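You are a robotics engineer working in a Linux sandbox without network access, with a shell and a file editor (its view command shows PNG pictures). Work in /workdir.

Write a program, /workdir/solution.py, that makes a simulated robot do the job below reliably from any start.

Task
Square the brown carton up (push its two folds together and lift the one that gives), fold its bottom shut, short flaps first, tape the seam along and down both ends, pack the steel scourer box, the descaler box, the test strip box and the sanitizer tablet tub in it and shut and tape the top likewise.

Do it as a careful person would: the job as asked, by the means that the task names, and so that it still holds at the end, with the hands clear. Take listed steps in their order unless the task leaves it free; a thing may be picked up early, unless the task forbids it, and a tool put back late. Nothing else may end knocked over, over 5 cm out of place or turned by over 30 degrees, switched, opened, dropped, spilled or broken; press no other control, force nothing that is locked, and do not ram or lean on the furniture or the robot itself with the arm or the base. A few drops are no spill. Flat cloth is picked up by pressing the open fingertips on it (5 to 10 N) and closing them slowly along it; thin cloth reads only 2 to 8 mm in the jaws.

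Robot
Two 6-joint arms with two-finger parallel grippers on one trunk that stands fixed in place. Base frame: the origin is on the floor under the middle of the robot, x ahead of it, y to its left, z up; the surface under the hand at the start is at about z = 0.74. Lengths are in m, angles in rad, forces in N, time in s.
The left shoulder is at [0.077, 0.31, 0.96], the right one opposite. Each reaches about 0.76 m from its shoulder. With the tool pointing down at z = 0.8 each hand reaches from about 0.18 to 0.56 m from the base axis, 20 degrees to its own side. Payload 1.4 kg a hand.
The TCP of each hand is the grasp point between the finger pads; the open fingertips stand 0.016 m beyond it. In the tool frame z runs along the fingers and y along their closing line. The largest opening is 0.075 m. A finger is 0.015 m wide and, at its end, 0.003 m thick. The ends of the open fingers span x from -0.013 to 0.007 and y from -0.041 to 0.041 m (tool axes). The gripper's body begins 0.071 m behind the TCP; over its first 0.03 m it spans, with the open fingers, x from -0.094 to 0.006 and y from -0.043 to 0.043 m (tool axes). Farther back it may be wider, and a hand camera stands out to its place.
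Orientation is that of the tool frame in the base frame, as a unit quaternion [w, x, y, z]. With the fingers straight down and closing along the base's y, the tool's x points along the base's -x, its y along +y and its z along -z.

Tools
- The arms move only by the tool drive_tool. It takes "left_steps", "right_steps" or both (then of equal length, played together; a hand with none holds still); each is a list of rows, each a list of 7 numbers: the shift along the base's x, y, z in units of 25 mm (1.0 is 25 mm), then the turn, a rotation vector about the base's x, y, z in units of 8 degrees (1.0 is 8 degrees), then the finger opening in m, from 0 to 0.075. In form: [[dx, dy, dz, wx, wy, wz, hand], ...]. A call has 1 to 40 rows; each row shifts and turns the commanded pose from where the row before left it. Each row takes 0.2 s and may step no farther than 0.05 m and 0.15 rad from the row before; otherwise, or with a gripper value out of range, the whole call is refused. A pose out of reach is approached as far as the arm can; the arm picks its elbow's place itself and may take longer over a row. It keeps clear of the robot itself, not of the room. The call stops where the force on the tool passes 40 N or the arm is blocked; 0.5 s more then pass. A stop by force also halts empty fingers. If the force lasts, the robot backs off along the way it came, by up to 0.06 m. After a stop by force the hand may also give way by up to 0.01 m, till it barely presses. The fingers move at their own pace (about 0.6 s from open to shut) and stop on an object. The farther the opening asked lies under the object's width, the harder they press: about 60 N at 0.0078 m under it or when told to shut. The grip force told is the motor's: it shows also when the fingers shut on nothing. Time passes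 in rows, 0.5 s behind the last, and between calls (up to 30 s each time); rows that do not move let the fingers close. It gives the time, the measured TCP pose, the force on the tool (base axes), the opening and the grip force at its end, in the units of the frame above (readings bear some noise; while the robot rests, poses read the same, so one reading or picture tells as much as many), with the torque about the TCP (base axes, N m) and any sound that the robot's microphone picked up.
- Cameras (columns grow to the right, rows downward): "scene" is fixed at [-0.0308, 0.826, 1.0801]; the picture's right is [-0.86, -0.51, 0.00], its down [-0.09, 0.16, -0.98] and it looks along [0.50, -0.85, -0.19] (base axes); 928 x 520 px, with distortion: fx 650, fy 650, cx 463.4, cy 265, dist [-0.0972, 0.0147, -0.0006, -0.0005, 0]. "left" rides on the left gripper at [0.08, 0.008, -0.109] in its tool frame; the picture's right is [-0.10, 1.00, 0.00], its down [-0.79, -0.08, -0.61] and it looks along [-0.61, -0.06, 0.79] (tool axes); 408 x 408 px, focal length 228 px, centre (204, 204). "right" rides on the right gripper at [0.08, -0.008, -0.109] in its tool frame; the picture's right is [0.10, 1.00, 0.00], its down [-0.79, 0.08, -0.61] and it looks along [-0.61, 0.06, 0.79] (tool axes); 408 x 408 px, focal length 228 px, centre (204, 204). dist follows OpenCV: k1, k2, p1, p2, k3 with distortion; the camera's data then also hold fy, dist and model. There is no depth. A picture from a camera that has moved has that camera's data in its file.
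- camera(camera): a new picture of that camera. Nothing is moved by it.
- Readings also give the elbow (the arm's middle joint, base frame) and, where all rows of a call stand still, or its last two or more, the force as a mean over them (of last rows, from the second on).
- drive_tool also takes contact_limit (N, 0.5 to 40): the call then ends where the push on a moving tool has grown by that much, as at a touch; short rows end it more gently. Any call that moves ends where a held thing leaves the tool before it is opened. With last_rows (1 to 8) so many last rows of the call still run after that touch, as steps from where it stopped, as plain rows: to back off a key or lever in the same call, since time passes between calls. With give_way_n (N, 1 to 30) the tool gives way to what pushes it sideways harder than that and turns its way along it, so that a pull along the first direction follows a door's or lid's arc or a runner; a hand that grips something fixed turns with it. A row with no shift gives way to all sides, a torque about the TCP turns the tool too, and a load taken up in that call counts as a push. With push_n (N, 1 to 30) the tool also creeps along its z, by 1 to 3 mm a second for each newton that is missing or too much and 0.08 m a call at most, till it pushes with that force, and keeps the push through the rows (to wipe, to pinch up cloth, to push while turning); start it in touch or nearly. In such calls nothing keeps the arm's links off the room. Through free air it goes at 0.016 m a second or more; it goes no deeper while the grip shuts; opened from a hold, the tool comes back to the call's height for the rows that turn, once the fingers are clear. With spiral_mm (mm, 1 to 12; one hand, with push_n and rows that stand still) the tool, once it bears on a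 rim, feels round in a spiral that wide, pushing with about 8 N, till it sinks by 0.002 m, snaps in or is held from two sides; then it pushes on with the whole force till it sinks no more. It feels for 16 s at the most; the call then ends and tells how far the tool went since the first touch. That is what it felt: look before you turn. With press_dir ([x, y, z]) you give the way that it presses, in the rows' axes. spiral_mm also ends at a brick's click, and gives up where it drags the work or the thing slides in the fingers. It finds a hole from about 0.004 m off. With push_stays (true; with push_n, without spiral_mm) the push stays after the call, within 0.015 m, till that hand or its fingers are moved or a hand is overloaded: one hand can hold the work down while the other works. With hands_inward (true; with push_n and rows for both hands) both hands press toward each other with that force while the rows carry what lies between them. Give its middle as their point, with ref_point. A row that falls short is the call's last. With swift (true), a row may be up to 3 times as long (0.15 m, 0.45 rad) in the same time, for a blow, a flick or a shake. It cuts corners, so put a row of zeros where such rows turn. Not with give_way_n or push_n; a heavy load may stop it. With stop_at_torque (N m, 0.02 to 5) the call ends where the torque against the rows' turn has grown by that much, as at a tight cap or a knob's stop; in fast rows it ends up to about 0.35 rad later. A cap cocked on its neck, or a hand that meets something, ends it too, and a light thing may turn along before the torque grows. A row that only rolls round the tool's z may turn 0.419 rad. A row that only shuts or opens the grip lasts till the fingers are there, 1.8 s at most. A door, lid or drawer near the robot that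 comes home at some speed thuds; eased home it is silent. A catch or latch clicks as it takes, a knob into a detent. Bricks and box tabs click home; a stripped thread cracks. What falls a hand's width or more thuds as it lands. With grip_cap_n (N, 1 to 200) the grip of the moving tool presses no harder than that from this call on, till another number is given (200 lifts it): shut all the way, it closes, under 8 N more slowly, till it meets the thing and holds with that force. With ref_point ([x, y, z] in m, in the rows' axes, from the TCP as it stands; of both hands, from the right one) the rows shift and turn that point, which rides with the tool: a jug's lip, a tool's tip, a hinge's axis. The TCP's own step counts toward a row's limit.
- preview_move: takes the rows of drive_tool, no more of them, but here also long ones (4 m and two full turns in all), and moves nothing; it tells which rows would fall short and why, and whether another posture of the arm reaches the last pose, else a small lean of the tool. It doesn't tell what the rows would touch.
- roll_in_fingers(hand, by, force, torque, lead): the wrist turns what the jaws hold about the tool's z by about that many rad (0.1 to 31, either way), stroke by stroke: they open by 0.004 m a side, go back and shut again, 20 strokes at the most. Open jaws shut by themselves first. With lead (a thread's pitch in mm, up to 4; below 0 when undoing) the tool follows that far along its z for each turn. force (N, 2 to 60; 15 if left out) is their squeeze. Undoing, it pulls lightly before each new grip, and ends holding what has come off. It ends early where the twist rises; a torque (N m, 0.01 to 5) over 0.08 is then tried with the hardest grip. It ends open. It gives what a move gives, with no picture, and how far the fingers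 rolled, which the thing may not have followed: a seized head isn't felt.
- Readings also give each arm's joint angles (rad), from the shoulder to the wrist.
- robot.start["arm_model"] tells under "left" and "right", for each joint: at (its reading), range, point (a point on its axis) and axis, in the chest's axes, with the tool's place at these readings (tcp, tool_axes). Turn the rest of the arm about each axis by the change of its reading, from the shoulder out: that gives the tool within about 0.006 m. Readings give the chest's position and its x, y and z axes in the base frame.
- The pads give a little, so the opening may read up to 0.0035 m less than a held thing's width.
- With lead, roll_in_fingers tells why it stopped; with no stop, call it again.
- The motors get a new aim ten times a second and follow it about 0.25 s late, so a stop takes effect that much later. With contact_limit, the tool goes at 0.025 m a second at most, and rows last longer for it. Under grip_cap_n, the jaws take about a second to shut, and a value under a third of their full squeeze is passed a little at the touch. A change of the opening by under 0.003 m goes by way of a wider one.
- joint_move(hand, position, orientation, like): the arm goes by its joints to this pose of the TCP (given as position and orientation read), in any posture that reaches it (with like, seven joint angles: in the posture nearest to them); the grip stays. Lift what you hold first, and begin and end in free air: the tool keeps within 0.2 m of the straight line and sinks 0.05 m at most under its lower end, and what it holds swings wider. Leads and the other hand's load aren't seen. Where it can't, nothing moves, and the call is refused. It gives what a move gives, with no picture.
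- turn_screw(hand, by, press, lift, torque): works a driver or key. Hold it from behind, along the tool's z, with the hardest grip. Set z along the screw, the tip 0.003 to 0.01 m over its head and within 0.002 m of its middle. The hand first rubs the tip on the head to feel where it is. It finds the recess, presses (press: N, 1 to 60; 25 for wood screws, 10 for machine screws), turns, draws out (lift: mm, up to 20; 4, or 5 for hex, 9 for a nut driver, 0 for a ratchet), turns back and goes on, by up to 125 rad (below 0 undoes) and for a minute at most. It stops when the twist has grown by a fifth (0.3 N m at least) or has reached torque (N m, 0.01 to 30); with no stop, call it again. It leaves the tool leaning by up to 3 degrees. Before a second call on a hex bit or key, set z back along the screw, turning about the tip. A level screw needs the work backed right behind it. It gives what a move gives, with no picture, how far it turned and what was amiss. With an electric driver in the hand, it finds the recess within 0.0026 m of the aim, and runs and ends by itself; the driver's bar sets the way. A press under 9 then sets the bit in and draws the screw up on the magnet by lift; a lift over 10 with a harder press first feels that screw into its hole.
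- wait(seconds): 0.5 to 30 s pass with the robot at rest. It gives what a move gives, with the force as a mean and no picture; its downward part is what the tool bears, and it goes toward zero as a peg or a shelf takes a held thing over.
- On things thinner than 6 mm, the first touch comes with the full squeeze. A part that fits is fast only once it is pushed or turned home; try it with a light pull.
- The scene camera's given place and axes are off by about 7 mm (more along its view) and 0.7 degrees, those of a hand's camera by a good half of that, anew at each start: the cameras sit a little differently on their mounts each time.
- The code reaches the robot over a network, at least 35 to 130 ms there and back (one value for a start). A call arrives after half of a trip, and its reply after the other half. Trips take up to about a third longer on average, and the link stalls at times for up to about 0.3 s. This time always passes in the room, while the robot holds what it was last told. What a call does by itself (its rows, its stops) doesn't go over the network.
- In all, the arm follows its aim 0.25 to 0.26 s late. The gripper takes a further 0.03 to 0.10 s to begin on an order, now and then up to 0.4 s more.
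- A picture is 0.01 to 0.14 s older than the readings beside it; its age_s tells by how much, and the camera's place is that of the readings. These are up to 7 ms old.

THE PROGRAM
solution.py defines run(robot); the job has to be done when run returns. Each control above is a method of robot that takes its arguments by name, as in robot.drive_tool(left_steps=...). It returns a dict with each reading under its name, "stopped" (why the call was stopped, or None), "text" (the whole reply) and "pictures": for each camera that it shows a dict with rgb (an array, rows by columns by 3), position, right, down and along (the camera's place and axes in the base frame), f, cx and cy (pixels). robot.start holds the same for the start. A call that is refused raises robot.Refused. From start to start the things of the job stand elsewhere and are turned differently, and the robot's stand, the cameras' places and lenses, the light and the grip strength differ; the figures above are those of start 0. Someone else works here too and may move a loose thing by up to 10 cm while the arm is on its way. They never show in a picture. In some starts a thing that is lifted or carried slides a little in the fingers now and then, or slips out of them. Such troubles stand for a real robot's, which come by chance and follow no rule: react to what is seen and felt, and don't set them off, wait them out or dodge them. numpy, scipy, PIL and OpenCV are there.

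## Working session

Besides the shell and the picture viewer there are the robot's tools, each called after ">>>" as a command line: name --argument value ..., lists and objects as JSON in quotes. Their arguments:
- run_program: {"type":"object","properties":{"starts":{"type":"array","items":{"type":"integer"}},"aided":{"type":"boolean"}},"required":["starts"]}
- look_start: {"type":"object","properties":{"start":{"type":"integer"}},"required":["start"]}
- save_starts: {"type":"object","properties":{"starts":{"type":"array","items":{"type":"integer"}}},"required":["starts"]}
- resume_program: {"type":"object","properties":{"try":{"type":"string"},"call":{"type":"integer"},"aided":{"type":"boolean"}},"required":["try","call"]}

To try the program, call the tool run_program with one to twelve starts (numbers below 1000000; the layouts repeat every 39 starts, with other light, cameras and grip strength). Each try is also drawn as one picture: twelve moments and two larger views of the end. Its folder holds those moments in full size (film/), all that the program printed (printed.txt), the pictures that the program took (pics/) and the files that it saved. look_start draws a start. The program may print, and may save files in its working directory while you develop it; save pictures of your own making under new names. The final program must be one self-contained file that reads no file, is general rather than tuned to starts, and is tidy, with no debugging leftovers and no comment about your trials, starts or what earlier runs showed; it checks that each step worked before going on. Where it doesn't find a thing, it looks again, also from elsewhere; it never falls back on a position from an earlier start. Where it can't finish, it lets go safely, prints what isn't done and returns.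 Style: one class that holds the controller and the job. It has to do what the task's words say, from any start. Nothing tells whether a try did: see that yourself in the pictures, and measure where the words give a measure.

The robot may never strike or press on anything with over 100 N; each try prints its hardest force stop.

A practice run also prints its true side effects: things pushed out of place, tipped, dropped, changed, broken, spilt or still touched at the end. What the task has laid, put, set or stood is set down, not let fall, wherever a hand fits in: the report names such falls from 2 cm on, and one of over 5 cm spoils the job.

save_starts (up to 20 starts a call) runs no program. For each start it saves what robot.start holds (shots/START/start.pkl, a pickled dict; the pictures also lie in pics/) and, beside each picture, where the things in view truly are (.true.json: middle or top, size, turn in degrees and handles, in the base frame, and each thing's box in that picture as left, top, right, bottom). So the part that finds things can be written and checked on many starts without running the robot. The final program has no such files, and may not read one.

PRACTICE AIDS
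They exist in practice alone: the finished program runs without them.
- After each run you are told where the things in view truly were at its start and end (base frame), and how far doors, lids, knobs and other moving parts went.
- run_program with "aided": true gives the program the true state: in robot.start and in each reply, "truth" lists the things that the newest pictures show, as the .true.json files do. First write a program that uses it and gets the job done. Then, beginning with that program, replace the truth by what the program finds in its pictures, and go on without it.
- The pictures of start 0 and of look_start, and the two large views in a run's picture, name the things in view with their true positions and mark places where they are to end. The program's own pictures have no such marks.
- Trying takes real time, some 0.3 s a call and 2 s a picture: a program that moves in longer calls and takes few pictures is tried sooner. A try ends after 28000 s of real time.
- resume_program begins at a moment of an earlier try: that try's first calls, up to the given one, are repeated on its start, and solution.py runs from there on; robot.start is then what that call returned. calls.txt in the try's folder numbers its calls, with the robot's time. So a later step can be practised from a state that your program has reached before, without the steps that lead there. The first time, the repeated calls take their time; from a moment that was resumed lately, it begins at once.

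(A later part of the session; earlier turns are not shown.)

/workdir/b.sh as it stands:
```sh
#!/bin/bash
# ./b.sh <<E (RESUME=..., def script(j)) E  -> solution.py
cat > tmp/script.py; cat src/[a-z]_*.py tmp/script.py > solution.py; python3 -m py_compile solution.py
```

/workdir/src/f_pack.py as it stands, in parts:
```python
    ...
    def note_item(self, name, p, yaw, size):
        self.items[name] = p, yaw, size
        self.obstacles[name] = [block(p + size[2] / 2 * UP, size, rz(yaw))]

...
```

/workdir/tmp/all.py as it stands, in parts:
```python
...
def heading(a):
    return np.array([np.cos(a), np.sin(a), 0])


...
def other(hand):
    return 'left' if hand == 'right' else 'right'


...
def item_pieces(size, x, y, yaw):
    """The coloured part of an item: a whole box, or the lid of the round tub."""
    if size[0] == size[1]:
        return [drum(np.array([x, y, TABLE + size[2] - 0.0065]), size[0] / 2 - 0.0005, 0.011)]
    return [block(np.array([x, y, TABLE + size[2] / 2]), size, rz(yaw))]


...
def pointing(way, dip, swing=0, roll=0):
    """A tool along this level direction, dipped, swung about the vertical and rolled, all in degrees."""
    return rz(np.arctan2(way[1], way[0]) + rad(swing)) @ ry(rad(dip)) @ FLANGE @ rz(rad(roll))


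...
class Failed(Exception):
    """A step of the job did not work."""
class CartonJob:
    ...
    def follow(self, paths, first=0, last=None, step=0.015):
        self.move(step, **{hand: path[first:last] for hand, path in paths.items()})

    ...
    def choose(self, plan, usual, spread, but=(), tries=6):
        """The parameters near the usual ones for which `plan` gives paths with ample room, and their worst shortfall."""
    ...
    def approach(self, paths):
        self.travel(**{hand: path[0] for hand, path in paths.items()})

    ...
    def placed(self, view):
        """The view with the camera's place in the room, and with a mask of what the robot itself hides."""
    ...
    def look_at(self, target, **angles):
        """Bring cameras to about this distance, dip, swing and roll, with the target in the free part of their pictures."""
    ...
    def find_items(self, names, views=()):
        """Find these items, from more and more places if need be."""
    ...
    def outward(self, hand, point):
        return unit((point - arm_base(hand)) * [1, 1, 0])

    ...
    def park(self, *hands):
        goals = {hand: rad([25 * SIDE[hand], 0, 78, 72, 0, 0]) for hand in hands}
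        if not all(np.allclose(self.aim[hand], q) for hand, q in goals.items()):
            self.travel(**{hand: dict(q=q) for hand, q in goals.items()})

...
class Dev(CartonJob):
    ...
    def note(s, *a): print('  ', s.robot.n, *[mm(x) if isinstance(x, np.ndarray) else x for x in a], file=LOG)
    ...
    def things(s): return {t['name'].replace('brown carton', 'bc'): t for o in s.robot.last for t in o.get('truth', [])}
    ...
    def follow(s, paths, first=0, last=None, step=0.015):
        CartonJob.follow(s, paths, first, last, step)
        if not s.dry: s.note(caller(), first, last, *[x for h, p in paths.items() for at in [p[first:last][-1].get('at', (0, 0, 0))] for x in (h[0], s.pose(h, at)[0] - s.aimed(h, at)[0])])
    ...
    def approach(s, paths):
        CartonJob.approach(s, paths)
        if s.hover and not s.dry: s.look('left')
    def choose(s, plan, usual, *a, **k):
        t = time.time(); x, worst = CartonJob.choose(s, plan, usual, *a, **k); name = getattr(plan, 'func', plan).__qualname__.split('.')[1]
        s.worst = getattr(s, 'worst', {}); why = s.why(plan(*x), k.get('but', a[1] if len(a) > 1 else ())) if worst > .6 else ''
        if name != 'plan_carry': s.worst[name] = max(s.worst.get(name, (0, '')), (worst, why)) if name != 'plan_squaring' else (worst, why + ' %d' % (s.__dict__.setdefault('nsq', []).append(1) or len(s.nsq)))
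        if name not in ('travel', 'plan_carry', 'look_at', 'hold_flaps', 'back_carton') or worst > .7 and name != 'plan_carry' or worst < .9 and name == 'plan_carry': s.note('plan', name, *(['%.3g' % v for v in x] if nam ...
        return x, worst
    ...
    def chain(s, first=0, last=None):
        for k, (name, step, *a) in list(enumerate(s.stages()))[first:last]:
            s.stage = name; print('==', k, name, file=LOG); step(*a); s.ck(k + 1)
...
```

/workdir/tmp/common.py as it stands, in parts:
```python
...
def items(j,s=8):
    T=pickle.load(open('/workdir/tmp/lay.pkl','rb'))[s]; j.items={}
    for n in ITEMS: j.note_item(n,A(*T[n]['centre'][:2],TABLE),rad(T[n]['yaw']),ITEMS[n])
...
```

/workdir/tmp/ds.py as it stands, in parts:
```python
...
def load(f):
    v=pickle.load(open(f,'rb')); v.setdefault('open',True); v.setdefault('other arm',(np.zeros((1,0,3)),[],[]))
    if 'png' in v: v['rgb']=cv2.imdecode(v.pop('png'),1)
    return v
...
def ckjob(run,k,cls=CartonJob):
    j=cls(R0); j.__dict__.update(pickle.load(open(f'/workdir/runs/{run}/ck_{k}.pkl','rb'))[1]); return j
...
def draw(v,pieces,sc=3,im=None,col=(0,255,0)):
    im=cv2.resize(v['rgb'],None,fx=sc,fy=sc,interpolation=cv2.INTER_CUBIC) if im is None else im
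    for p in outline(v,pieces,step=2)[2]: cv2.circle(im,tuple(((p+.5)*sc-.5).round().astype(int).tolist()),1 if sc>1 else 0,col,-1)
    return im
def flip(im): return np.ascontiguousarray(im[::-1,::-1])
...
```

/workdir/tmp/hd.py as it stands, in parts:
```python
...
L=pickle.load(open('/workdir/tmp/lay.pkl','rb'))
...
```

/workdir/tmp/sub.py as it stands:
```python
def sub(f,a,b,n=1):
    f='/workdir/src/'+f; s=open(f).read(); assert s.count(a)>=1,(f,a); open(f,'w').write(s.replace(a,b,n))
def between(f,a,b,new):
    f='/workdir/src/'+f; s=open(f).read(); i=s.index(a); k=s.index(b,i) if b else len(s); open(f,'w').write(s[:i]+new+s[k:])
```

View /workdir/tmp/o.png

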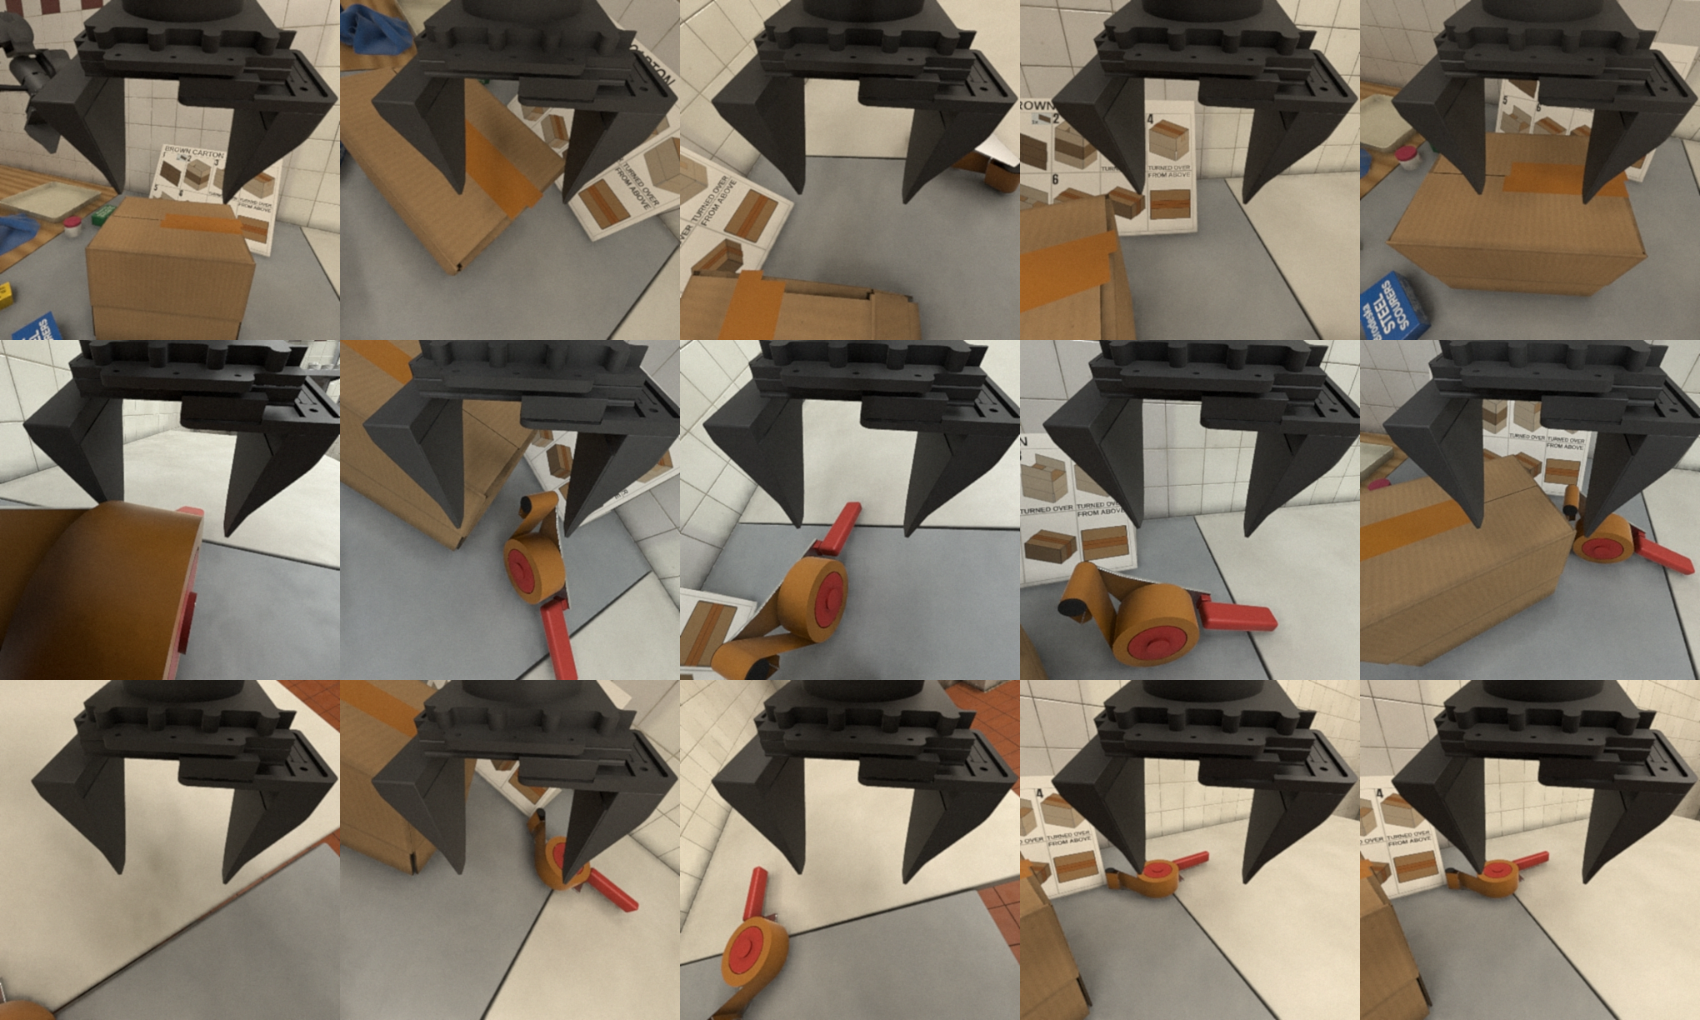

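```bash
cd /workdir; for s in 3 14 22 17; do echo "## $s"; awk '/== 7/,0' runs/071_start$s/log.txt | grep -E 'item stee|FAILED|plan plan_carry|shove|>>' | cut -c1-135 | head -9; done; sed -n '/^def project/,$p' src/a_head.py
```

```text
## 3
   260 item steel sc True find_items [193, 45] -3 SIDE moved [2, -4] err [1, 5] -1
   261 plan plan_carry 0.615 0.243 1.82 0.811 4.02 15.4 -0.586 | 0.12 0.1s 
   263 item steel sc False carry_item [193, 45] -3 SIDE moved [0, 0] err [1, 5] -1
   263 FAILED pack_next the steel scourer box is not where it was [('pack_next', 1717), ('carry_item', 1647)]
   273 item steel sc True find_items [199, 46] -2  moved [5, 1] err [7, 6] 0
   274 plan plan_carry -2 0.127 0.782 3.14 2.11 17.2 -0.622 | 0.41 0.1s 
   276 item steel sc False carry_item [199, 46] -2  moved [0, 0] err [7, 6] 0
   276 FAILED pack_next the steel scourer box is not where it was [('pack_next', 1717), ('carry_item', 1647)]
   286 item steel sc True find_items [199, 46] -2  moved [0, 0] err [7, 6] 0
## 14
   265 item steel sc True find_items [205, 104] 92  moved [5, 8] err [-1, 6] 0
   266 plan shove 90.8 5.94 -34.8 | 0.06 0.0s 
   268 shove 1 None l [2, 1, 0]
   272 item steel sc True find_items [200, 60] 87  moved [-5, -44] err [-3, 7] 0
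   273 plan shove 65.6 -40 -100 | 0.45 0.0s 
   275 shove 1 None l [3, 0, 0]
   283 item steel sc True find_items [204, 127] 86  moved [4, 67] err [-7, 9] 1
   284 plan shove 98.9 14.6 -42.2 | 0.10 0.0s 
   286 shove 1 None l [3, 1, -1]
## 22
   343 item steel sc True find_items [203, 159] 73  moved [-3, -4] err [3, -2] -1
   344 plan shove 100 39.9 -15.7 | 1.43 0.2s l platform [0, 12] 1.4; l things [1, 18] -0.3
   344 plan shove 62.5 40 100 | 0.92 0.2s r platform [2, 37] 0.9; r things [1, 37] -0.1
   346 shove 1 None r [2, -1, -3]
   353 item steel sc True find_items [211, 215] 86  moved [9, 57] err [0, -3] 0
   354 plan shove 95 8.27 -49.6 | 0.06 0.1s 
   356 shove 1 None l [0, 1, -2]
   367 FAILED pack_next the steel scourer box cannot be found [('pack_next', 1727), ('find_items', 1013)]
## 17
   254 item steel sc True find_items [214, 146] 74  moved [3, -3] err [3, -1] -1
   255 plan plan_carry 6.79 0.5 -11.9 8 6.92 16.1 0.679 | 0.47 0.2s 
   257 item steel sc True carry_item [204, 143] 75  moved [-10, -4] err [-7, -4] 0
   258 plan shove 100 33.8 -9.49 | 0.54 0.3s 
   260 shove 1 None l [0, -1, -2]
   264 item steel sc True find_items [204, 175] 166  moved [0, 32] err [-21, -16] 90
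   265 plan plan_carry -2 0.0702 0.59 2.75 6.62 17.4 0.312 | 0.89 0.2s r platform [1, 37] 0.9; r things [6, 41] 0.1
   267 item steel sc False carry_item [204, 175] 166  moved [0, 0] err [-21, -16] 90
   267 FAILED pack_next the steel scourer box is not where it was [('pack_next', 1717), ('carry_item', 1647)]
def project(view, points, eye=None):
    position, axes = eye or view['eye']
    q = (points - position) @ axes
    return q[..., :2] / np.maximum(q[..., 2:], 0.01) * view['f'] + [view['cx'], view['cy']]


def on_plane(view, pixels, height):
    """Where the rays through these pixels meet a level plane."""
    position, axes = view['eye']
    rays = np.concatenate([(pixels - [view['cx'], view['cy']]) / view['f'], np.ones_like(pixels[..., :1])], -1) @ axes.T
    return position + rays * (height - position[2]) / np.minimum(rays[..., 2:], -1e-6)


def in_sight(view, points):
    """The pixels of these points, and whether the picture shows them."""
    pixels = project(view, points)
    return pixels, sample(view['hidden'], pixels, order=0, mode='constant', cval=1) == 0


def sample(image, pixels, **options):
    return map_coordinates(image, np.moveaxis(pixels[..., ::-1], -1, 0), **{'order': 1, 'mode': 'nearest', **options})


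def tint(view, colour):
    """How much each pixel has of one of the COLOURS: 0 for grey and other hues, 1 for the full colour."""
    if colour not in view:
        hue, saturation, strictness = COLOURS[colour]
        chroma = view['chroma'] * np.exp(-1j * rad(hue)) / saturation
        tiles = 2 * np.maximum(tint(view, 'floor') - 0.35, 0) if colour == 'card' else 0
        share = np.clip(chroma.real - strictness * np.abs(chroma.imag) - tiles, 0, 1.2)
        view[colour] = np.maximum(share, 0.8 * binary_fill_holes(share > 0.5) * (colour in ITEMS))
    return view[colour]


def outline(view, pieces, eye=None, step=5):
    """Points on the silhouette of these convex pieces, as (corner, corner, fraction), with their normals and pixels."""
    height, width = view['rgb'].shape[:2]
    covered = np.zeros((2 * height, 2 * width), np.uint8)
    points = np.concatenate(pieces)
    corners, first, places = np.clip(project(view, points, eye), -3000, 3000), 0, []
    for piece in pieces:
        hull = first + cv2.convexHull(corners[first:first + len(piece)].astype(np.float32), returnPoints=False)[:, 0]
        cv2.fillConvexPoly(covered, np.int32(np.round(corners[hull] * 32)), 1, 8, 4)
        ring = np.r_[hull, hull[0]]
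        arc = np.r_[0, np.cumsum(np.linalg.norm(np.diff(corners[ring], axis=0), axis=1))]
        at = np.interp(np.arange(step / 2, arc[-1], step), arc, np.arange(len(ring)))
        places.append(np.c_[ring[at.astype(int)], ring[at.astype(int) + 1], at % 1])
        first += len(piece)
    places = np.concatenate(places)
    edges = corners[places[:, 1].astype(int)] - corners[places[:, 0].astype(int)]
    normals = edges[:, ::-1] * [1, -1] / np.linalg.norm(edges, axis=1, keepdims=True)
    pixels = project(view, on_edges(pieces, places), eye)
    keep = ((pixels > 3) & (pixels < [width - 4, height - 4])).all(1)
    for off in (0.8, 2.5):
        keep &= sample(covered, 2 * (pixels + off * normals), order=0) == 0
    return places[keep], normals[keep], pixels[keep]


def on_edges(pieces, places):
    a, b = np.concatenate(pieces)[places[:, :2].astype(int).T]
    return a + places[:, 2:] * (b - a)


def find_edges(view, colour, pixels, normals, reach):
    """How far along each normal the colour ends, and whether it does."""
    steps = np.arange(-reach - 2, reach + 2.1, 0.5)
    line = pixels[:, None] + normals[:, None] * steps[:, None]
    value, blind = sample(tint(view, colour), line), sample(view['hidden'], line, order=0, mode='constant', cval=1)
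    drop, steps = value[:, :-6] - value[:, 6:], steps[3:-3]
    drop[(blind[:, :-6] | blind[:, 6:] > 0) | (value[:, 6:] > 0.45)] = 0
    best = np.argmax(drop * np.exp(-0.5 * (steps / reach / 1.5) ** 2), 1)
    strength = drop[np.arange(len(best)), best]
    weight = np.clip(drop - strength[:, None] / 2, 0, None) * (np.abs(steps - steps[best][:, None]) <= 2.5)
    return (weight * steps).sum(1) / (weight.sum(1) + 1e-9), (strength > 0.4) & (np.abs(steps[best]) < reach)


def contrast(views, colour, pieces, shifts, grid):
    """How well the silhouette parts this colour from others, at each of these shifts, which lie `grid` apart."""
    score = np.zeros(len(shifts))
    for view in views:
        band = max(2, round(0.6 * grid * view['f'] / np.linalg.norm(view['eye'][0] - pieces[0][0])))
        if (colour, band) not in view:
            blurred = cv2.GaussianBlur(tint(view, colour), (0, 0), band / 2)
            view[colour, band] = np.pad((np.minimum(blurred, 0.8) - 0.4) * (1 - view['hidden']), 1)
        image = view[colour, band]
        places, normals, _ = outline(view, pieces, step=2 * band)
        pixels = project(view, on_edges(pieces, places) + shifts[:, None]) + 1.5
        for off, weight in ((-2.5, 0.5), (-1, 1), (1, -1)):
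            x, y = np.clip(pixels + off * band * normals, 0, len(image) - 1).astype(int).T
            score += weight * band * image[y, x].sum(0)
    return score


def overreach(views, colour, pieces):
    """How many pixels of other colours the silhouette covers."""
    count = 0
    for view in views:
        covered = np.zeros_like(view['hidden'])
        for piece in pieces:
            cv2.fillConvexPoly(covered, cv2.convexHull(np.int32(np.clip(project(view, piece), -3000, 3000) * 16)), 1, 8, 4)
        count += np.maximum(1 - tint(view, colour) / 0.4, 0)[covered > view['hidden']].sum()
    return count


def search(views, colour, shape, middle, extent, grid, yaws):
    """The best contrast that the shape has on a grid round `middle`, and its x, y and yaw there."""
    steps = np.arange(-extent, extent + 1e-6, grid)
    shifts = np.array([(x, y, 0) for x in steps for y in steps])
    scores = np.array([contrast(views, colour, shape(*middle[:2], yaw), shifts, grid) for yaw in yaws])
    k, i = np.unravel_index(scores.argmax(), scores.shape)
    return scores.max(), np.r_[middle[:2] + shifts[i, :2], yaws[k]]


def fit_outline(views, colour, scene, guess, leeway, reaches):
    """Fit the parameters from which `scene` makes pieces and camera poses, so that the silhouettes lie on the colour's edges.

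    Gives the parameters, their covariance, and how many of the silhouettes' points are in view and how many of them on an edge.
    """
    x, spread = np.asarray(guess, float), np.diag(np.square(leeway))
    for reach in reaches:
        pieces, eyes = scene(x)
        marks, in_view = [], 0
        for view, eye in zip(views, eyes):
            places, normals, pixels = outline(view, pieces, eye, 4)
            offsets, found = find_edges(view, colour, pixels, normals, reach)
            marks.append((places[found], normals[found], (pixels + normals * offsets[:, None])[found]))
            in_view += np.sum(sample(view['hidden'], pixels, order=0) == 0)

        def misfit(x):
            pieces, eyes = scene(x)
            return np.concatenate([((project(view, on_edges(pieces, places), eye) - seen) * normals).sum(1)
                                   for view, eye, (places, normals, seen) in zip(views, eyes, marks)] + [(x - guess) / leeway])

        def loss(squares):
            scale = np.r_[np.full(len(squares) - len(x), max(0.7, reach / 4) ** 2), np.full(len(x), 1e6)]
            return np.array([scale * np.log1p(squares / scale), 1 / (1 + squares / scale), 0 * squares])

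        fit = least_squares(misfit, x, x_scale=leeway, loss=loss, max_nfev=6)
        x, spread = fit.x, np.linalg.inv(fit.jac.T @ fit.jac)
    return x, spread, in_view, np.sum(np.abs(fit.fun[:-len(x)]) < 1.5)


def fit_shape(views, colour, shape, guess, leeway, reaches=(8, 4, 3), sway=0):
    """The shape's parameters that fit these views, how many points of its silhouette lie on an edge, and their share of those in view.

    With `sway`, each camera may be a little off its place.
    """
    n, shape = len(guess), functools.cache(shape)
    slack = np.tile(np.repeat([0.002, 0.005], 3), len(views) * sway)

    def scene(x):
        eyes = [view['eye'] for view in views]
        return shape(*x[:n]), [(p + off[:3], turn(off[3:]) @ R) for (p, R), off in zip(eyes, x[n:].reshape(-1, 6))] or eyes

    x, _, in_view, matched = fit_outline(views, colour, scene, np.r_[guess, 0 * slack], np.r_[leeway, slack], reaches)
    return x[:n], matched, matched / max(in_view, 1)


def search_carton(views, state):
    """The carton's state with the pose on the table that suits these views best."""
    pose = np.array([state['x'], state['y'], state['yaw']])
    for extent, grid, swing in ((0.12, 0.015, 35), (0.03, 0.0075, 14)):
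        _, pose = search(views, 'card', lambda x, y, yaw: carton_model(**dict(state, x=x, y=y, yaw=yaw)),
                         pose, extent, grid, pose[2] + rad(np.arange(-swing, swing + 1, 7)))
    return dict(state, x=pose[0], y=pose[1], yaw=pose[2])


def fit_carton(views, state, reaches, sway=0):
    """The carton's state fitted to these views, how well it suits them, and the share of its outline that they show.

    Until its bottom's short flaps are folded in, its corners give.
    """
    end, give = upper_end(state), 0.03 if state['bottom'][1::2].min() > rad(45) else 0.25

    def changed(x, y, yaw, corner, *folds):
        return {**state, 'x': x, 'y': y, 'yaw': yaw, 'corner': corner, end: np.array(folds)}

    x, matched, share = fit_shape(views, 'card', lambda *x: carton_model(**changed(*x)), [*map(state.get, ('x', 'y', 'yaw', 'corner')), *state[end]],
                                  [0.02, 0.02, 0.2, give, *[0.03] * 4], reaches, sway)
    return changed(*x), 15 * matched * share - overreach(views, 'card', carton_model(**changed(*x))), share * (matched > 50)


def patches(view, name):
    """The places of the patches that have an item's colour and about its size, and how large a pixel is there."""
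    length, width, height = ITEMS[name]
    _, _, stats, centroids = cv2.connectedComponentsWithStats(np.uint8(tint(view, name) > 0.5) * (1 - view['hidden']))
    for area, p in zip(stats[1:, 4], on_plane(view, centroids[1:], TABLE + 0.7 * height)):
        pixel = np.linalg.norm(p - view['eye'][0]) / view['f']
        if 0.25 < area * pixel ** 2 / (length * width) < 4 and pixel < 0.003 and 0.1 < p[0] < 0.9:
            yield p, pixel


def shows_tape(views, points, across):
    """Whether these points of the carton are taped: tape is about twice as strongly coloured as the card beside it."""
    taped = np.zeros(len(points), bool)
    for view in views:
        strength = cv2.GaussianBlur(np.abs(view['chroma']), (0, 0), 1.5)
        on, beside = (sum(sample(strength, project(view, points + side * across)) for side in (off, -off)) for off in (0.011, 0.055))
        taped |= (on > 1.4 * beside) & in_sight(view, points)[1]
    return taped


def find_fingertips(view):
    """Pixels of the two open fingertips, or None where they do not stand out from what is behind them."""
    mirror = -SIDE[view['hand']]
    grey, found = view['rgb'].max(2).astype(np.float32)[:, ::mirror], []
    for shape, best in zip(TIP_OUTLINES, ((141, 171), (265, 181))):
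        along = np.linspace(0, len(shape) - 1, 400)
        line = np.c_[[np.interp(along, range(len(shape)), c) for c in shape.T]].T
        arc = np.r_[0, np.cumsum(np.linalg.norm(np.diff(line, axis=0), axis=1))]
        line = line[np.searchsorted(arc, np.arange(0.5, arc[-1]))]
        normals = np.gradient(line, axis=0) @ [[0, -1], [1, 0]]
        normals /= np.linalg.norm(normals, axis=1, keepdims=True)
        for reach, step in ((22, 1), (1.2, 0.1)):
            tries = np.stack(np.meshgrid(*[np.arange(-reach, reach + 0.01, step)] * 2), -1).reshape(-1, 1, 2) + best
            outer, inner = sample(grey, tries + line + normals), sample(grey, tries + line - normals)
            contrast = ((outer - inner) / (outer + inner + 20)).mean(1)
            best = tries[contrast.argmax(), 0]
        if contrast.max() < 0.2:
            return None
        found.append(best if mirror > 0 else [len(grey[0]) - 1 - best[0], best[1]])
    return np.array(found)


class Failed(Exception):
    """A step of the job did not work."""
```

```bash
cd /workdir; cat > tmp/t11.py <<'E'
exec(open('/workdir/tmp/ds.py').read())
ims=[]
for run,ns in (('071_start3',(260,263,276)),('071_start14',(265,272,283)),('071_start22',(353,)),('071_start17',(264,267,))):
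    j=ckjob(run,1)
    fs=sorted(glob.glob(f'/workdir/runs/{run}/view_*.pkl'))
    for n in ns:
        f=[x for x in fs if int(x[-8:-4])<=n][-1]
        v=j.placed(load(f)); g=v['truth'].get('steel scourer box')
        im=v['rgb'].copy(); im[v['hidden']>0]=im[v['hidden']>0]*.6+A(90,0,0)
        if g: im=draw(v,item_pieces(ITEMS['steel scourer box'],*g['centre'][:2],rad(g['yaw'])),1,im)
        print(run,f[-8:-4],v['hand'],g and (g['centre'],g['yaw'],g['tilt']))
        ims.append(flip(im)[:,:,::-1])
ims+=[0*ims[0]]*(10-len(ims))
cv2.imwrite('/workdir/tmp/o.png',np.vstack([np.hstack(ims[:5]),np.hstack(ims[5:])]))
# scourer in all layouts
for k in range(39):
    for n in ITEMS:
        t=L[k][n]; c=item_pieces(ITEMS[n],*t['centre'][:2],rad(t['yaw']))[0]
        if c[:,0].min()<.2: print(k,n[:5],mm(t['centre'][:2]),t['yaw'],'minx',mm(c[:,0].min()),end='; ')
E
python3 tmp/t11.py
```

```text
071_start3 0260 left ([0.192, 0.04, 0.762], 178.0, 0)
071_start3 0263 right ([0.192, 0.04, 0.762], 178.0, 0)
071_start3 0276 right ([0.192, 0.04, 0.762], 178.0, 0)
071_start14 0265 left ([0.206, 0.098, 0.762], 92.0, 0)
071_start14 0272 left ([0.203, 0.053, 0.762], 87.0, 0)
071_start14 0283 left ([0.211, 0.118, 0.762], 85.0, 0)
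071_start22 0353 left ([0.211, 0.218, 0.762], -94.0, 0)
071_start17 0264 left ([0.225, 0.191, 0.762], -104.0, 0)
071_start17 0267 right ([0.225, 0.191, 0.762], -104.0, 0)
2 steel [227, 22] 179.0 minx 179; 3 steel [192, 40] 178.0 minx 144; 12 steel [223, 335] 13.0 minx 171; 14 steel [206, 98] 92.0 minx 177; 17 steel [211, 147] -105.0 minx 172; 22 steel [200, 161] -106.0 minx 160; 
```

View /workdir/tmp/o.png

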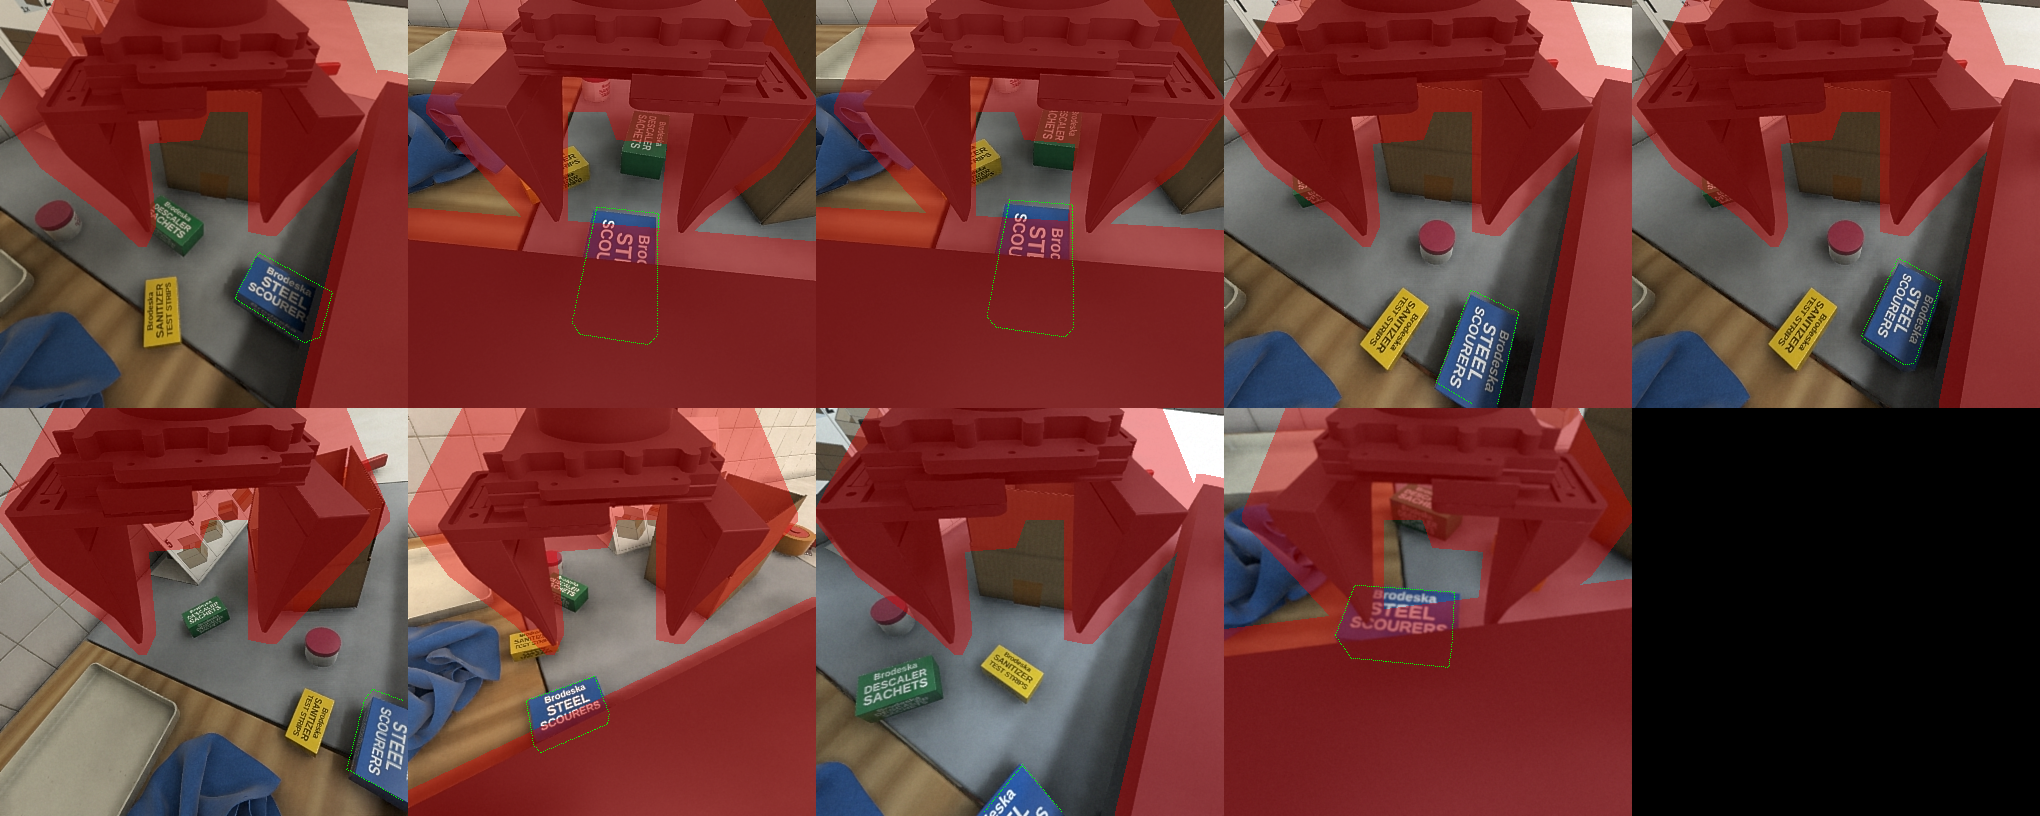

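```bash
cd /workdir; cat > tmp/e.py <<'E'
exec(open('tmp/sub.py').read())
between('f_pack.py','    def turn_item','    def pack_next','''    def drag(self, name, way, far):
        """Press a fingertip on an item that is out of grasp, and drag it that way."""
        p, _, size = self.items[name]
        top = p + size[2] * UP

        def plan(hand, *lean):
            return {hand: [dict(p=top + gone * way + lift * UP, R=pointing(self.outward(hand, p), *lean), w=0, at=TIP, F=push * (0.5 * way - UP))
                           for gone, lift, push in ((0, 0.04, 0), (0, 0, 0), (0, 0, 5), (far, 0, 5), (far, 0, 0), (far, 0.06, 0))]}

        for hand in SIDE:
            self.park(other(hand))
            x, worst = self.choose(functools.partial(plan, hand), [75, 0, 0], [15, 20, 50], but=[name])
            if worst < 1:
                self.approach(plan(hand, *x))
                self.follow(plan(hand, *x), 1, step=0.008)
                return self.note_item(name, p + far * way, *self.items[name][1:])
        raise Failed(f'the {name} is out of reach')

''')
E
cp -r src src_old_0230; python3 tmp/e.py; ./b.sh <<'E'
RESUME=None
def script(j):
    j.chain(0,1); n='steel scourer box'
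    for k in range(2):
        j.drag(n, heading(0), 0.04); j.park('right')
        p=j.items[n][0]; j.look_at(p, left=(0.3,75,-10,-40)); j.note('true', j.things().get(n))
        j.find_items([n])
E
```

```text
(no output)
```

>>> run_program --starts '[14,22,3]' --aided true

```text
start 14: the program ran to its end; ended at 108 s after 39 calls; force stops 0; side effects: none; picture: runs/073_start14/film.png
truly, at the start (base frame, m): brown carton middle [0.339, -0.202, 0.742], turned -112.0 degrees; steel scourer box middle [0.206, 0.098, 0.762], turned 92.0 degrees; brown carton inside top [0.293, -0.184, 0.828], turned -112.0 degrees; descaler box middle [0.538, -0.008, 0.758], turned -128.0 degrees; test strip box middle [0.297, 0.118, 0.753], turned 84.0 degrees; sanitizer tablet tub middle [0.308, -0.002, 0.762], turned -3.0 degrees; brown carton left wall middle [0.352, -0.17, 0.749], turned to 2.0 degrees (shut 90.0, open 0.0); brown carton back wall middle [0.276, -0.36, 0.752], turned to 178.0 degrees (shut 90.0, open 0.0); brown carton front bottom flap middle [0.247, -0.166, 0.742], turned to 0.0 degrees (shut 90.0, open 0.0); brown carton left bottom flap middle [0.264, -0.135, 0.749], turned to 0.0 degrees (shut 90.0, open 0.0); brown carton back bottom flap middle [0.184, -0.324, 0.752], turned to 0.0 degrees (shut 90.0, open 0.0); brown carton front top flap middle [0.431, -0.239, 0.742], turned to 0.0 degrees (shut 90.0, open 0.0); brown carton left top flap middle [0.44, -0.205, 0.749], turned to 0.0 degrees (shut 90.0, open 0.0); brown carton back top flap middle [0.368, -0.397, 0.752], turned to 0.0 degrees (shut 90.0, open 0.0); blue tea towel middle [0.332, 0.302, 0.764], its own corners [[0.27, 0.398, 0.742], [0.288, 0.267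, 0.741], [0.312, 0.2, 0.742], [0.468, 0.381, 0.742]], 27% lying open; red tape gun middle [0.384, -0.525, 0.769], turned -7.0 degrees
truly, at the end (base frame, m): brown carton middle [0.339, -0.202, 0.742], turned -112.0 degrees; steel scourer box middle [0.291, 0.093, 0.762], turned 92.0 degrees; brown carton inside top [0.293, -0.184, 0.828], turned -112.0 degrees; descaler box middle [0.538, -0.008, 0.758], turned -128.0 degrees; test strip box middle [0.338, 0.117, 0.753], turned 92.0 degrees; sanitizer tablet tub middle [0.308, -0.002, 0.762], turned -3.0 degrees; brown carton left bottom flap middle [0.264, -0.135, 0.749], turned to 0.0 degrees (shut 90.0, open 0.0); brown carton front bottom flap middle [0.247, -0.166, 0.742], turned to 0.0 degrees (shut 90.0, open 0.0); brown carton left wall middle [0.352, -0.17, 0.749], turned to 2.0 degrees (shut 90.0, open 0.0); brown carton left top flap middle [0.44, -0.205, 0.749], turned to 0.0 degrees (shut 90.0, open 0.0); red tape gun middle [0.384, -0.525, 0.769], turned -7.0 degrees; brown carton front top flap middle [0.431, -0.239, 0.742], turned to 0.0 degrees (shut 90.0, open 0.0); blue tea towel middle [0.332, 0.302, 0.764], its own corners [[0.27, 0.398, 0.742], [0.288, 0.267, 0.741], [0.312, 0.2, 0.742], [0.468, 0.381, 0.742]], 27% lying open; brown carton back top flap middle [0.368, -0.397, 0.752], turned to 0.0 degrees (shut 90.0, open 0.0); brown carton back wall middle [0.276, -0.36, 0.752], turned to 178.0 degrees (shut 90.0, open 0.0); brown carton back bottom flap middle [0.184, -0.324, 0.752], turned to 0.0 degrees (shut 90.0, open 0.0)
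truly, parts that move: brown carton left wall turns from 90 (shut) to 0 (open) degrees: 2 at the start, 2 to 2 on the way, 2 at the end; brown carton back wall turns from 90 (shut) to 0 (open) degrees: 178 at the start, 178 to 178 on the way, 178 at the end; brown carton front bottom flap turns from 90 (shut) to 0 (open) degrees: 0 at the start, 0 to 0 on the way, 0 at the end; brown carton left bottom flap turns from 90 (shut) to 0 (open) degrees: 0 at the start, 0 to 0 on the way, 0 at the end; brown carton back bottom flap turns from 90 (shut) to 0 (open) degrees: 0 at the start, 0 to 0 on the way, 0 at the end; brown carton front top flap turns from 90 (shut) to 0 (open) degrees: 0 at the start, 0 to 0 on the way, 0 at the end; brown carton left top flap turns from 90 (shut) to 0 (open) degrees: 0 at the start, 0 to 0 on the way, 0 at the end; brown carton back top flap turns from 90 (shut) to 0 (open) degrees: 0 at the start, 0 to 0 on the way, 0 at the end
done 39

start 22: the program ran to its end; ended at 177 s after 75 calls; force stops 0; side effects: none; picture: runs/073_start22/film.png
truly, at the start (base frame, m): brown carton middle [0.269, -0.073, 0.742], turned -77.0 degrees; steel scourer box middle [0.2, 0.161, 0.762], turned -106.0 degrees; brown carton inside top [0.221, -0.084, 0.828], turned -77.0 degrees; descaler box middle [0.452, 0.145, 0.758], turned -146.0 degrees; test strip box middle [0.351, 0.233, 0.753], turned -98.0 degrees; sanitizer tablet tub middle [0.549, 0.141, 0.762], turned 12.0 degrees; brown carton left wall middle [0.261, -0.039, 0.749], turned to 2.0 degrees (shut 90.0, open 0.0); brown carton left bottom flap middle [0.169, -0.06, 0.749], turned to 0.0 degrees (shut 90.0, open 0.0); brown carton left top flap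 middle [0.354, -0.018, 0.749], turned to 0.0 degrees (shut 90.0, open 0.0); brown carton front bottom flap middle [0.173, -0.095, 0.742], turned to 0.0 degrees (shut 90.0, open 0.0); brown carton front top flap middle [0.366, -0.051, 0.742], turned to 0.0 degrees (shut 90.0, open 0.0); blue tea towel middle [0.332, 0.402, 0.764], its own corners [[0.27, 0.498, 0.742], [0.287, 0.367, 0.741], [0.312, 0.301, 0.742], [0.468, 0.482, 0.742]], 27% lying open; brown carton back wall middle [0.307, -0.239, 0.752], turned to 178.0 degrees (shut 90.0, open 0.0); brown carton back bottom flap middle [0.21, -0.261, 0.752], turned to 0.0 degrees (shut 90.0, open 0.0); brown carton back top flap middle [0.403, -0.217, 0.752], turned to 0.0 degrees (shut 90.0, open 0.0); cream linen tray middle [0.6, 0.425, 0.755], turned -90.0 degrees
truly, at the end (base frame, m): brown carton middle [0.269, -0.073, 0.742], turned -77.0 degrees; steel scourer box middle [0.285, 0.161, 0.762], turned -106.0 degrees; brown carton inside top [0.221, -0.084, 0.828], turned -77.0 degrees; descaler box middle [0.452, 0.145, 0.758], turned -146.0 degrees; test strip box middle [0.351, 0.233, 0.753], turned -98.0 degrees; sanitizer tablet tub middle [0.549, 0.141, 0.762], turned 12.0 degrees; brown carton left top flap middle [0.354, -0.018, 0.749], turned to 0.0 degrees (shut 90.0, open 0.0); brown carton left wall middle [0.261, -0.039, 0.749], turned to 2.0 degrees (shut 90.0, open 0.0); brown carton front top flap middle [0.366, -0.051, 0.742], turned to 0.0 degrees (shut 90.0, open 0.0); brown carton left bottom flap middle [0.169, -0.06, 0.749], turned to 0.0 degrees (shut 90.0, open 0.0); brown carton front bottom flap middle [0.173, -0.095, 0.742], turned to 0.0 degrees (shut 90.0, open 0.0); blue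 tea towel middle [0.332, 0.402, 0.764], its own corners [[0.27, 0.498, 0.742], [0.287, 0.367, 0.741], [0.312, 0.301, 0.742], [0.468, 0.482, 0.742]], 27% lying open; red tape gun middle [0.359, -0.423, 0.769], turned 6.0 degrees; brown carton back top flap middle [0.403, -0.217, 0.752], turned to 0.0 degrees (shut 90.0, open 0.0); brown carton back wall middle [0.307, -0.239, 0.752], turned to 178.0 degrees (shut 90.0, open 0.0); brown carton back bottom flap middle [0.21, -0.261, 0.752], turned to 0.0 degrees (shut 90.0, open 0.0)
truly, parts that move: brown carton left wall turns from 90 (shut) to 0 (open) degrees: 2 at the start, 2 to 2 on the way, 2 at the end; brown carton left bottom flap turns from 90 (shut) to 0 (open) degrees: 0 at the start, 0 to 0 on the way, 0 at the end; brown carton left top flap turns from 90 (shut) to 0 (open) degrees: 0 at the start, 0 to 0 on the way, 0 at the end; brown carton front bottom flap turns from 90 (shut) to 0 (open) degrees: 0 at the start, 0 to 0 on the way, 0 at the end; brown carton front top flap turns from 90 (shut) to 0 (open) degrees: 0 at the start, 0 to 0 on the way, 0 at the end; brown carton back wall turns from 90 (shut) to 0 (open) degrees: 178 at the start, 178 to 178 on the way, 178 at the end; brown carton back bottom flap turns from 90 (shut) to 0 (open) degrees: 0 at the start, 0 to 0 on the way, 0 at the end; brown carton back top flap turns from 90 (shut) to 0 (open) degrees: 0 at the start, 0 to 0 on the way, 0 at the end
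31 survey Trouble: the steel scourer box cannot be found.
done 75

start 3: the program ran to its end; ended at 117 s after 45 calls; force stops 0; side effects: none; picture: runs/073_start3/film.png
truly, at the start (base frame, m): brown carton middle [0.34, -0.165, 0.742], turned -90.0 degrees; steel scourer box middle [0.192, 0.04, 0.762], turned 178.0 degrees; brown carton inside top [0.29, -0.165, 0.828], turned -90.0 degrees; descaler box middle [0.37, 0.012, 0.758], turned 173.0 degrees; test strip box middle [0.31, 0.125, 0.753], turned -51.0 degrees; sanitizer tablet tub middle [0.525, 0.105, 0.762], turned -16.0 degrees; brown carton back wall middle [0.34, -0.335, 0.752], turned to 178.0 degrees (shut 90.0, open 0.0); blue tea towel middle [0.332, 0.302, 0.764], its own corners [[0.27, 0.398, 0.742], [0.288, 0.267, 0.741], [0.312, 0.2, 0.742], [0.468, 0.381, 0.742]], 27% lying open; brown carton back bottom flap middle [0.241, -0.335, 0.752], turned to 0.0 degrees (shut 90.0, open 0.0); brown carton left wall middle [0.34, -0.13, 0.749], turned to 2.0 degrees (shut 90.0, open 0.0); brown carton front bottom flap middle [0.241, -0.165, 0.742], turned to 0.0 degrees (shut 90.0, open 0.0); brown carton left bottom flap middle [0.245, -0.13, 0.749], turned to 0.0 degrees (shut 90.0, open 0.0); brown carton back top flap middle [0.439, -0.335, 0.752], turned to 0.0 degrees (shut 90.0, open 0.0); brown carton front top flap middle [0.439, -0.165, 0.742], turned to 0.0 degrees (shut 90.0, open 0.0); brown carton left top flap middle [0.435, -0.13, 0.749], turned to 0.0 degrees (shut 90.0, open 0.0); red tape gun middle [0.349, -0.54, 0.769], turned 0.0 degrees
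truly, at the end (base frame, m): brown carton middle [0.34, -0.165, 0.742], turned -90.0 degrees; steel scourer box middle [0.234, 0.034, 0.762], turned 178.0 degrees; brown carton inside top [0.29, -0.165, 0.828], turned -90.0 degrees; descaler box middle [0.37, 0.012, 0.758], turned 173.0 degrees; test strip box middle [0.31, 0.125, 0.753], turned -51.0 degrees; sanitizer tablet tub middle [0.525, 0.105, 0.762], turned -16.0 degrees; brown carton left bottom flap middle [0.245, -0.13, 0.749], turned to 0.0 degrees (shut 90.0, open 0.0); brown carton left wall middle [0.34, -0.13, 0.749], turned to 2.0 degrees (shut 90.0, open 0.0); brown carton front bottom flap middle [0.241, -0.165, 0.742], turned to 0.0 degrees (shut 90.0, open 0.0); brown carton left top flap middle [0.435, -0.13, 0.749], turned to 0.0 degrees (shut 90.0, open 0.0); brown carton front top flap middle [0.439, -0.165, 0.742], turned to 0.0 degrees (shut 90.0, open 0.0); blue tea towel middle [0.332, 0.302, 0.764], its own corners [[0.27, 0.398, 0.742], [0.288, 0.267, 0.741], [0.312, 0.2, 0.742], [0.468, 0.381, 0.742]], 27% lying open; red tape gun middle [0.349, -0.54, 0.769], turned 0.0 degrees; brown carton back wall middle [0.34, -0.335, 0.752], turned to 178.0 degrees (shut 90.0, open 0.0); brown carton back top flap middle [0.439, -0.335, 0.752], turned to 0.0 degrees (shut 90.0, open 0.0); brown carton back bottom flap middle [0.241, -0.335, 0.752], turned to 0.0 degrees (shut 90.0, open 0.0)
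truly, parts that move: brown carton back wall turns from 90 (shut) to 0 (open) degrees: 178 at the start, 178 to 178 on the way, 178 at the end; brown carton back bottom flap turns from 90 (shut) to 0 (open) degrees: 0 at the start, 0 to 0 on the way, 0 at the end; brown carton left wall turns from 90 (shut) to 0 (open) degrees: 2 at the start, 2 to 2 on the way, 2 at the end; brown carton front bottom flap turns from 90 (shut) to 0 (open) degrees: 0 at the start, 0 to 0 on the way, 0 at the end; brown carton left bottom flap turns from 90 (shut) to 0 (open) degrees: 0 at the start, 0 to 0 on the way, 0 at the end; brown carton back top flap turns from 90 (shut) to 0 (open) degrees: 0 at the start, 0 to 0 on the way, 0 at the end; brown carton front top flap turns from 90 (shut) to 0 (open) degrees: 0 at the start, 0 to 0 on the way, 0 at the end; brown carton left top flap turns from 90 (shut) to 0 (open) degrees: 0 at the start, 0 to 0 on the way, 0 at the end
done 45
```

```bash
cd /workdir; awk '/CK 1/,0' runs/073_start3/log.txt | cut -c1-150; grep -E 'item stee|FAIL' runs/073_start22/log.txt | cut -c1-120; cat > tmp/t11.py <<'E'
exec(open('/workdir/tmp/ds.py').read())
ims=[]
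for run,ns in (('073_start22',range(20,32)),):
    j=ckjob(run,1)
    fs=[f for f in sorted(glob.glob(f'/workdir/runs/{run}/view_*.pkl')) if int(f[-8:-4]) in ns]
    for f in fs[-5:]:
        v=j.placed(load(f)); g=v['truth'].get('steel scourer box')
        im=v['rgb'].copy(); im[v['hidden']>0]=im[v['hidden']>0]*.6+A(60,0,0)
        if g: im=draw(v,item_pieces(ITEMS['steel scourer box'],*g['centre'][:2],rad(g['yaw'])),1,im)
        ims.append(flip(im)[:,:,::-1])
cv2.imwrite('/workdir/tmp/o.png',np.hstack(ims))
E
python3 tmp/t11.py
```

```text
CK 1 29 t=76
   29 plan drag 92 9.45 -50.1 | 0.05 0.0s 
   31 drag 1 None l [-1, 1, -2]
   33 true {'name': 'steel scourer box', 'centre': [0.234, 0.034, 0.762], 'size': [0.095, 0.055, 0.045], 'yaw': 178.0, 'tilt': 0, 'foot_top_z': [0.74,
   37 item steel sc True find_items [237, 36] -2 SIDE moved [4, -15] err [3, 2] 0
   37 plan drag 75.2 -0.0392 0.148 | 0.00 0.0s 
   39 drag 1 None l [0, 2, -3]
   41 true {'name': 'steel scourer box', 'centre': [0.234, 0.034, 0.762], 'size': [0.095, 0.055, 0.045], 'yaw': 178.0, 'tilt': 0, 'foot_top_z': [0.74,
   45 item steel sc True find_items [237, 37] -2 SIDE moved [-40, 0] err [3, 3] 0
   31 FAILED survey the steel scourer box cannot be found [('survey', 938), ('find_items', 1015)]
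   56 item steel sc True find_items [207, 162] 74  err [7, 1] 0
   67 item steel sc True find_items [244, 161] 73  moved [-3, -1] err [1, -1] -1
   75 item steel sc True find_items [287, 159] 73  moved [3, -2] err [2, -2] -1
```

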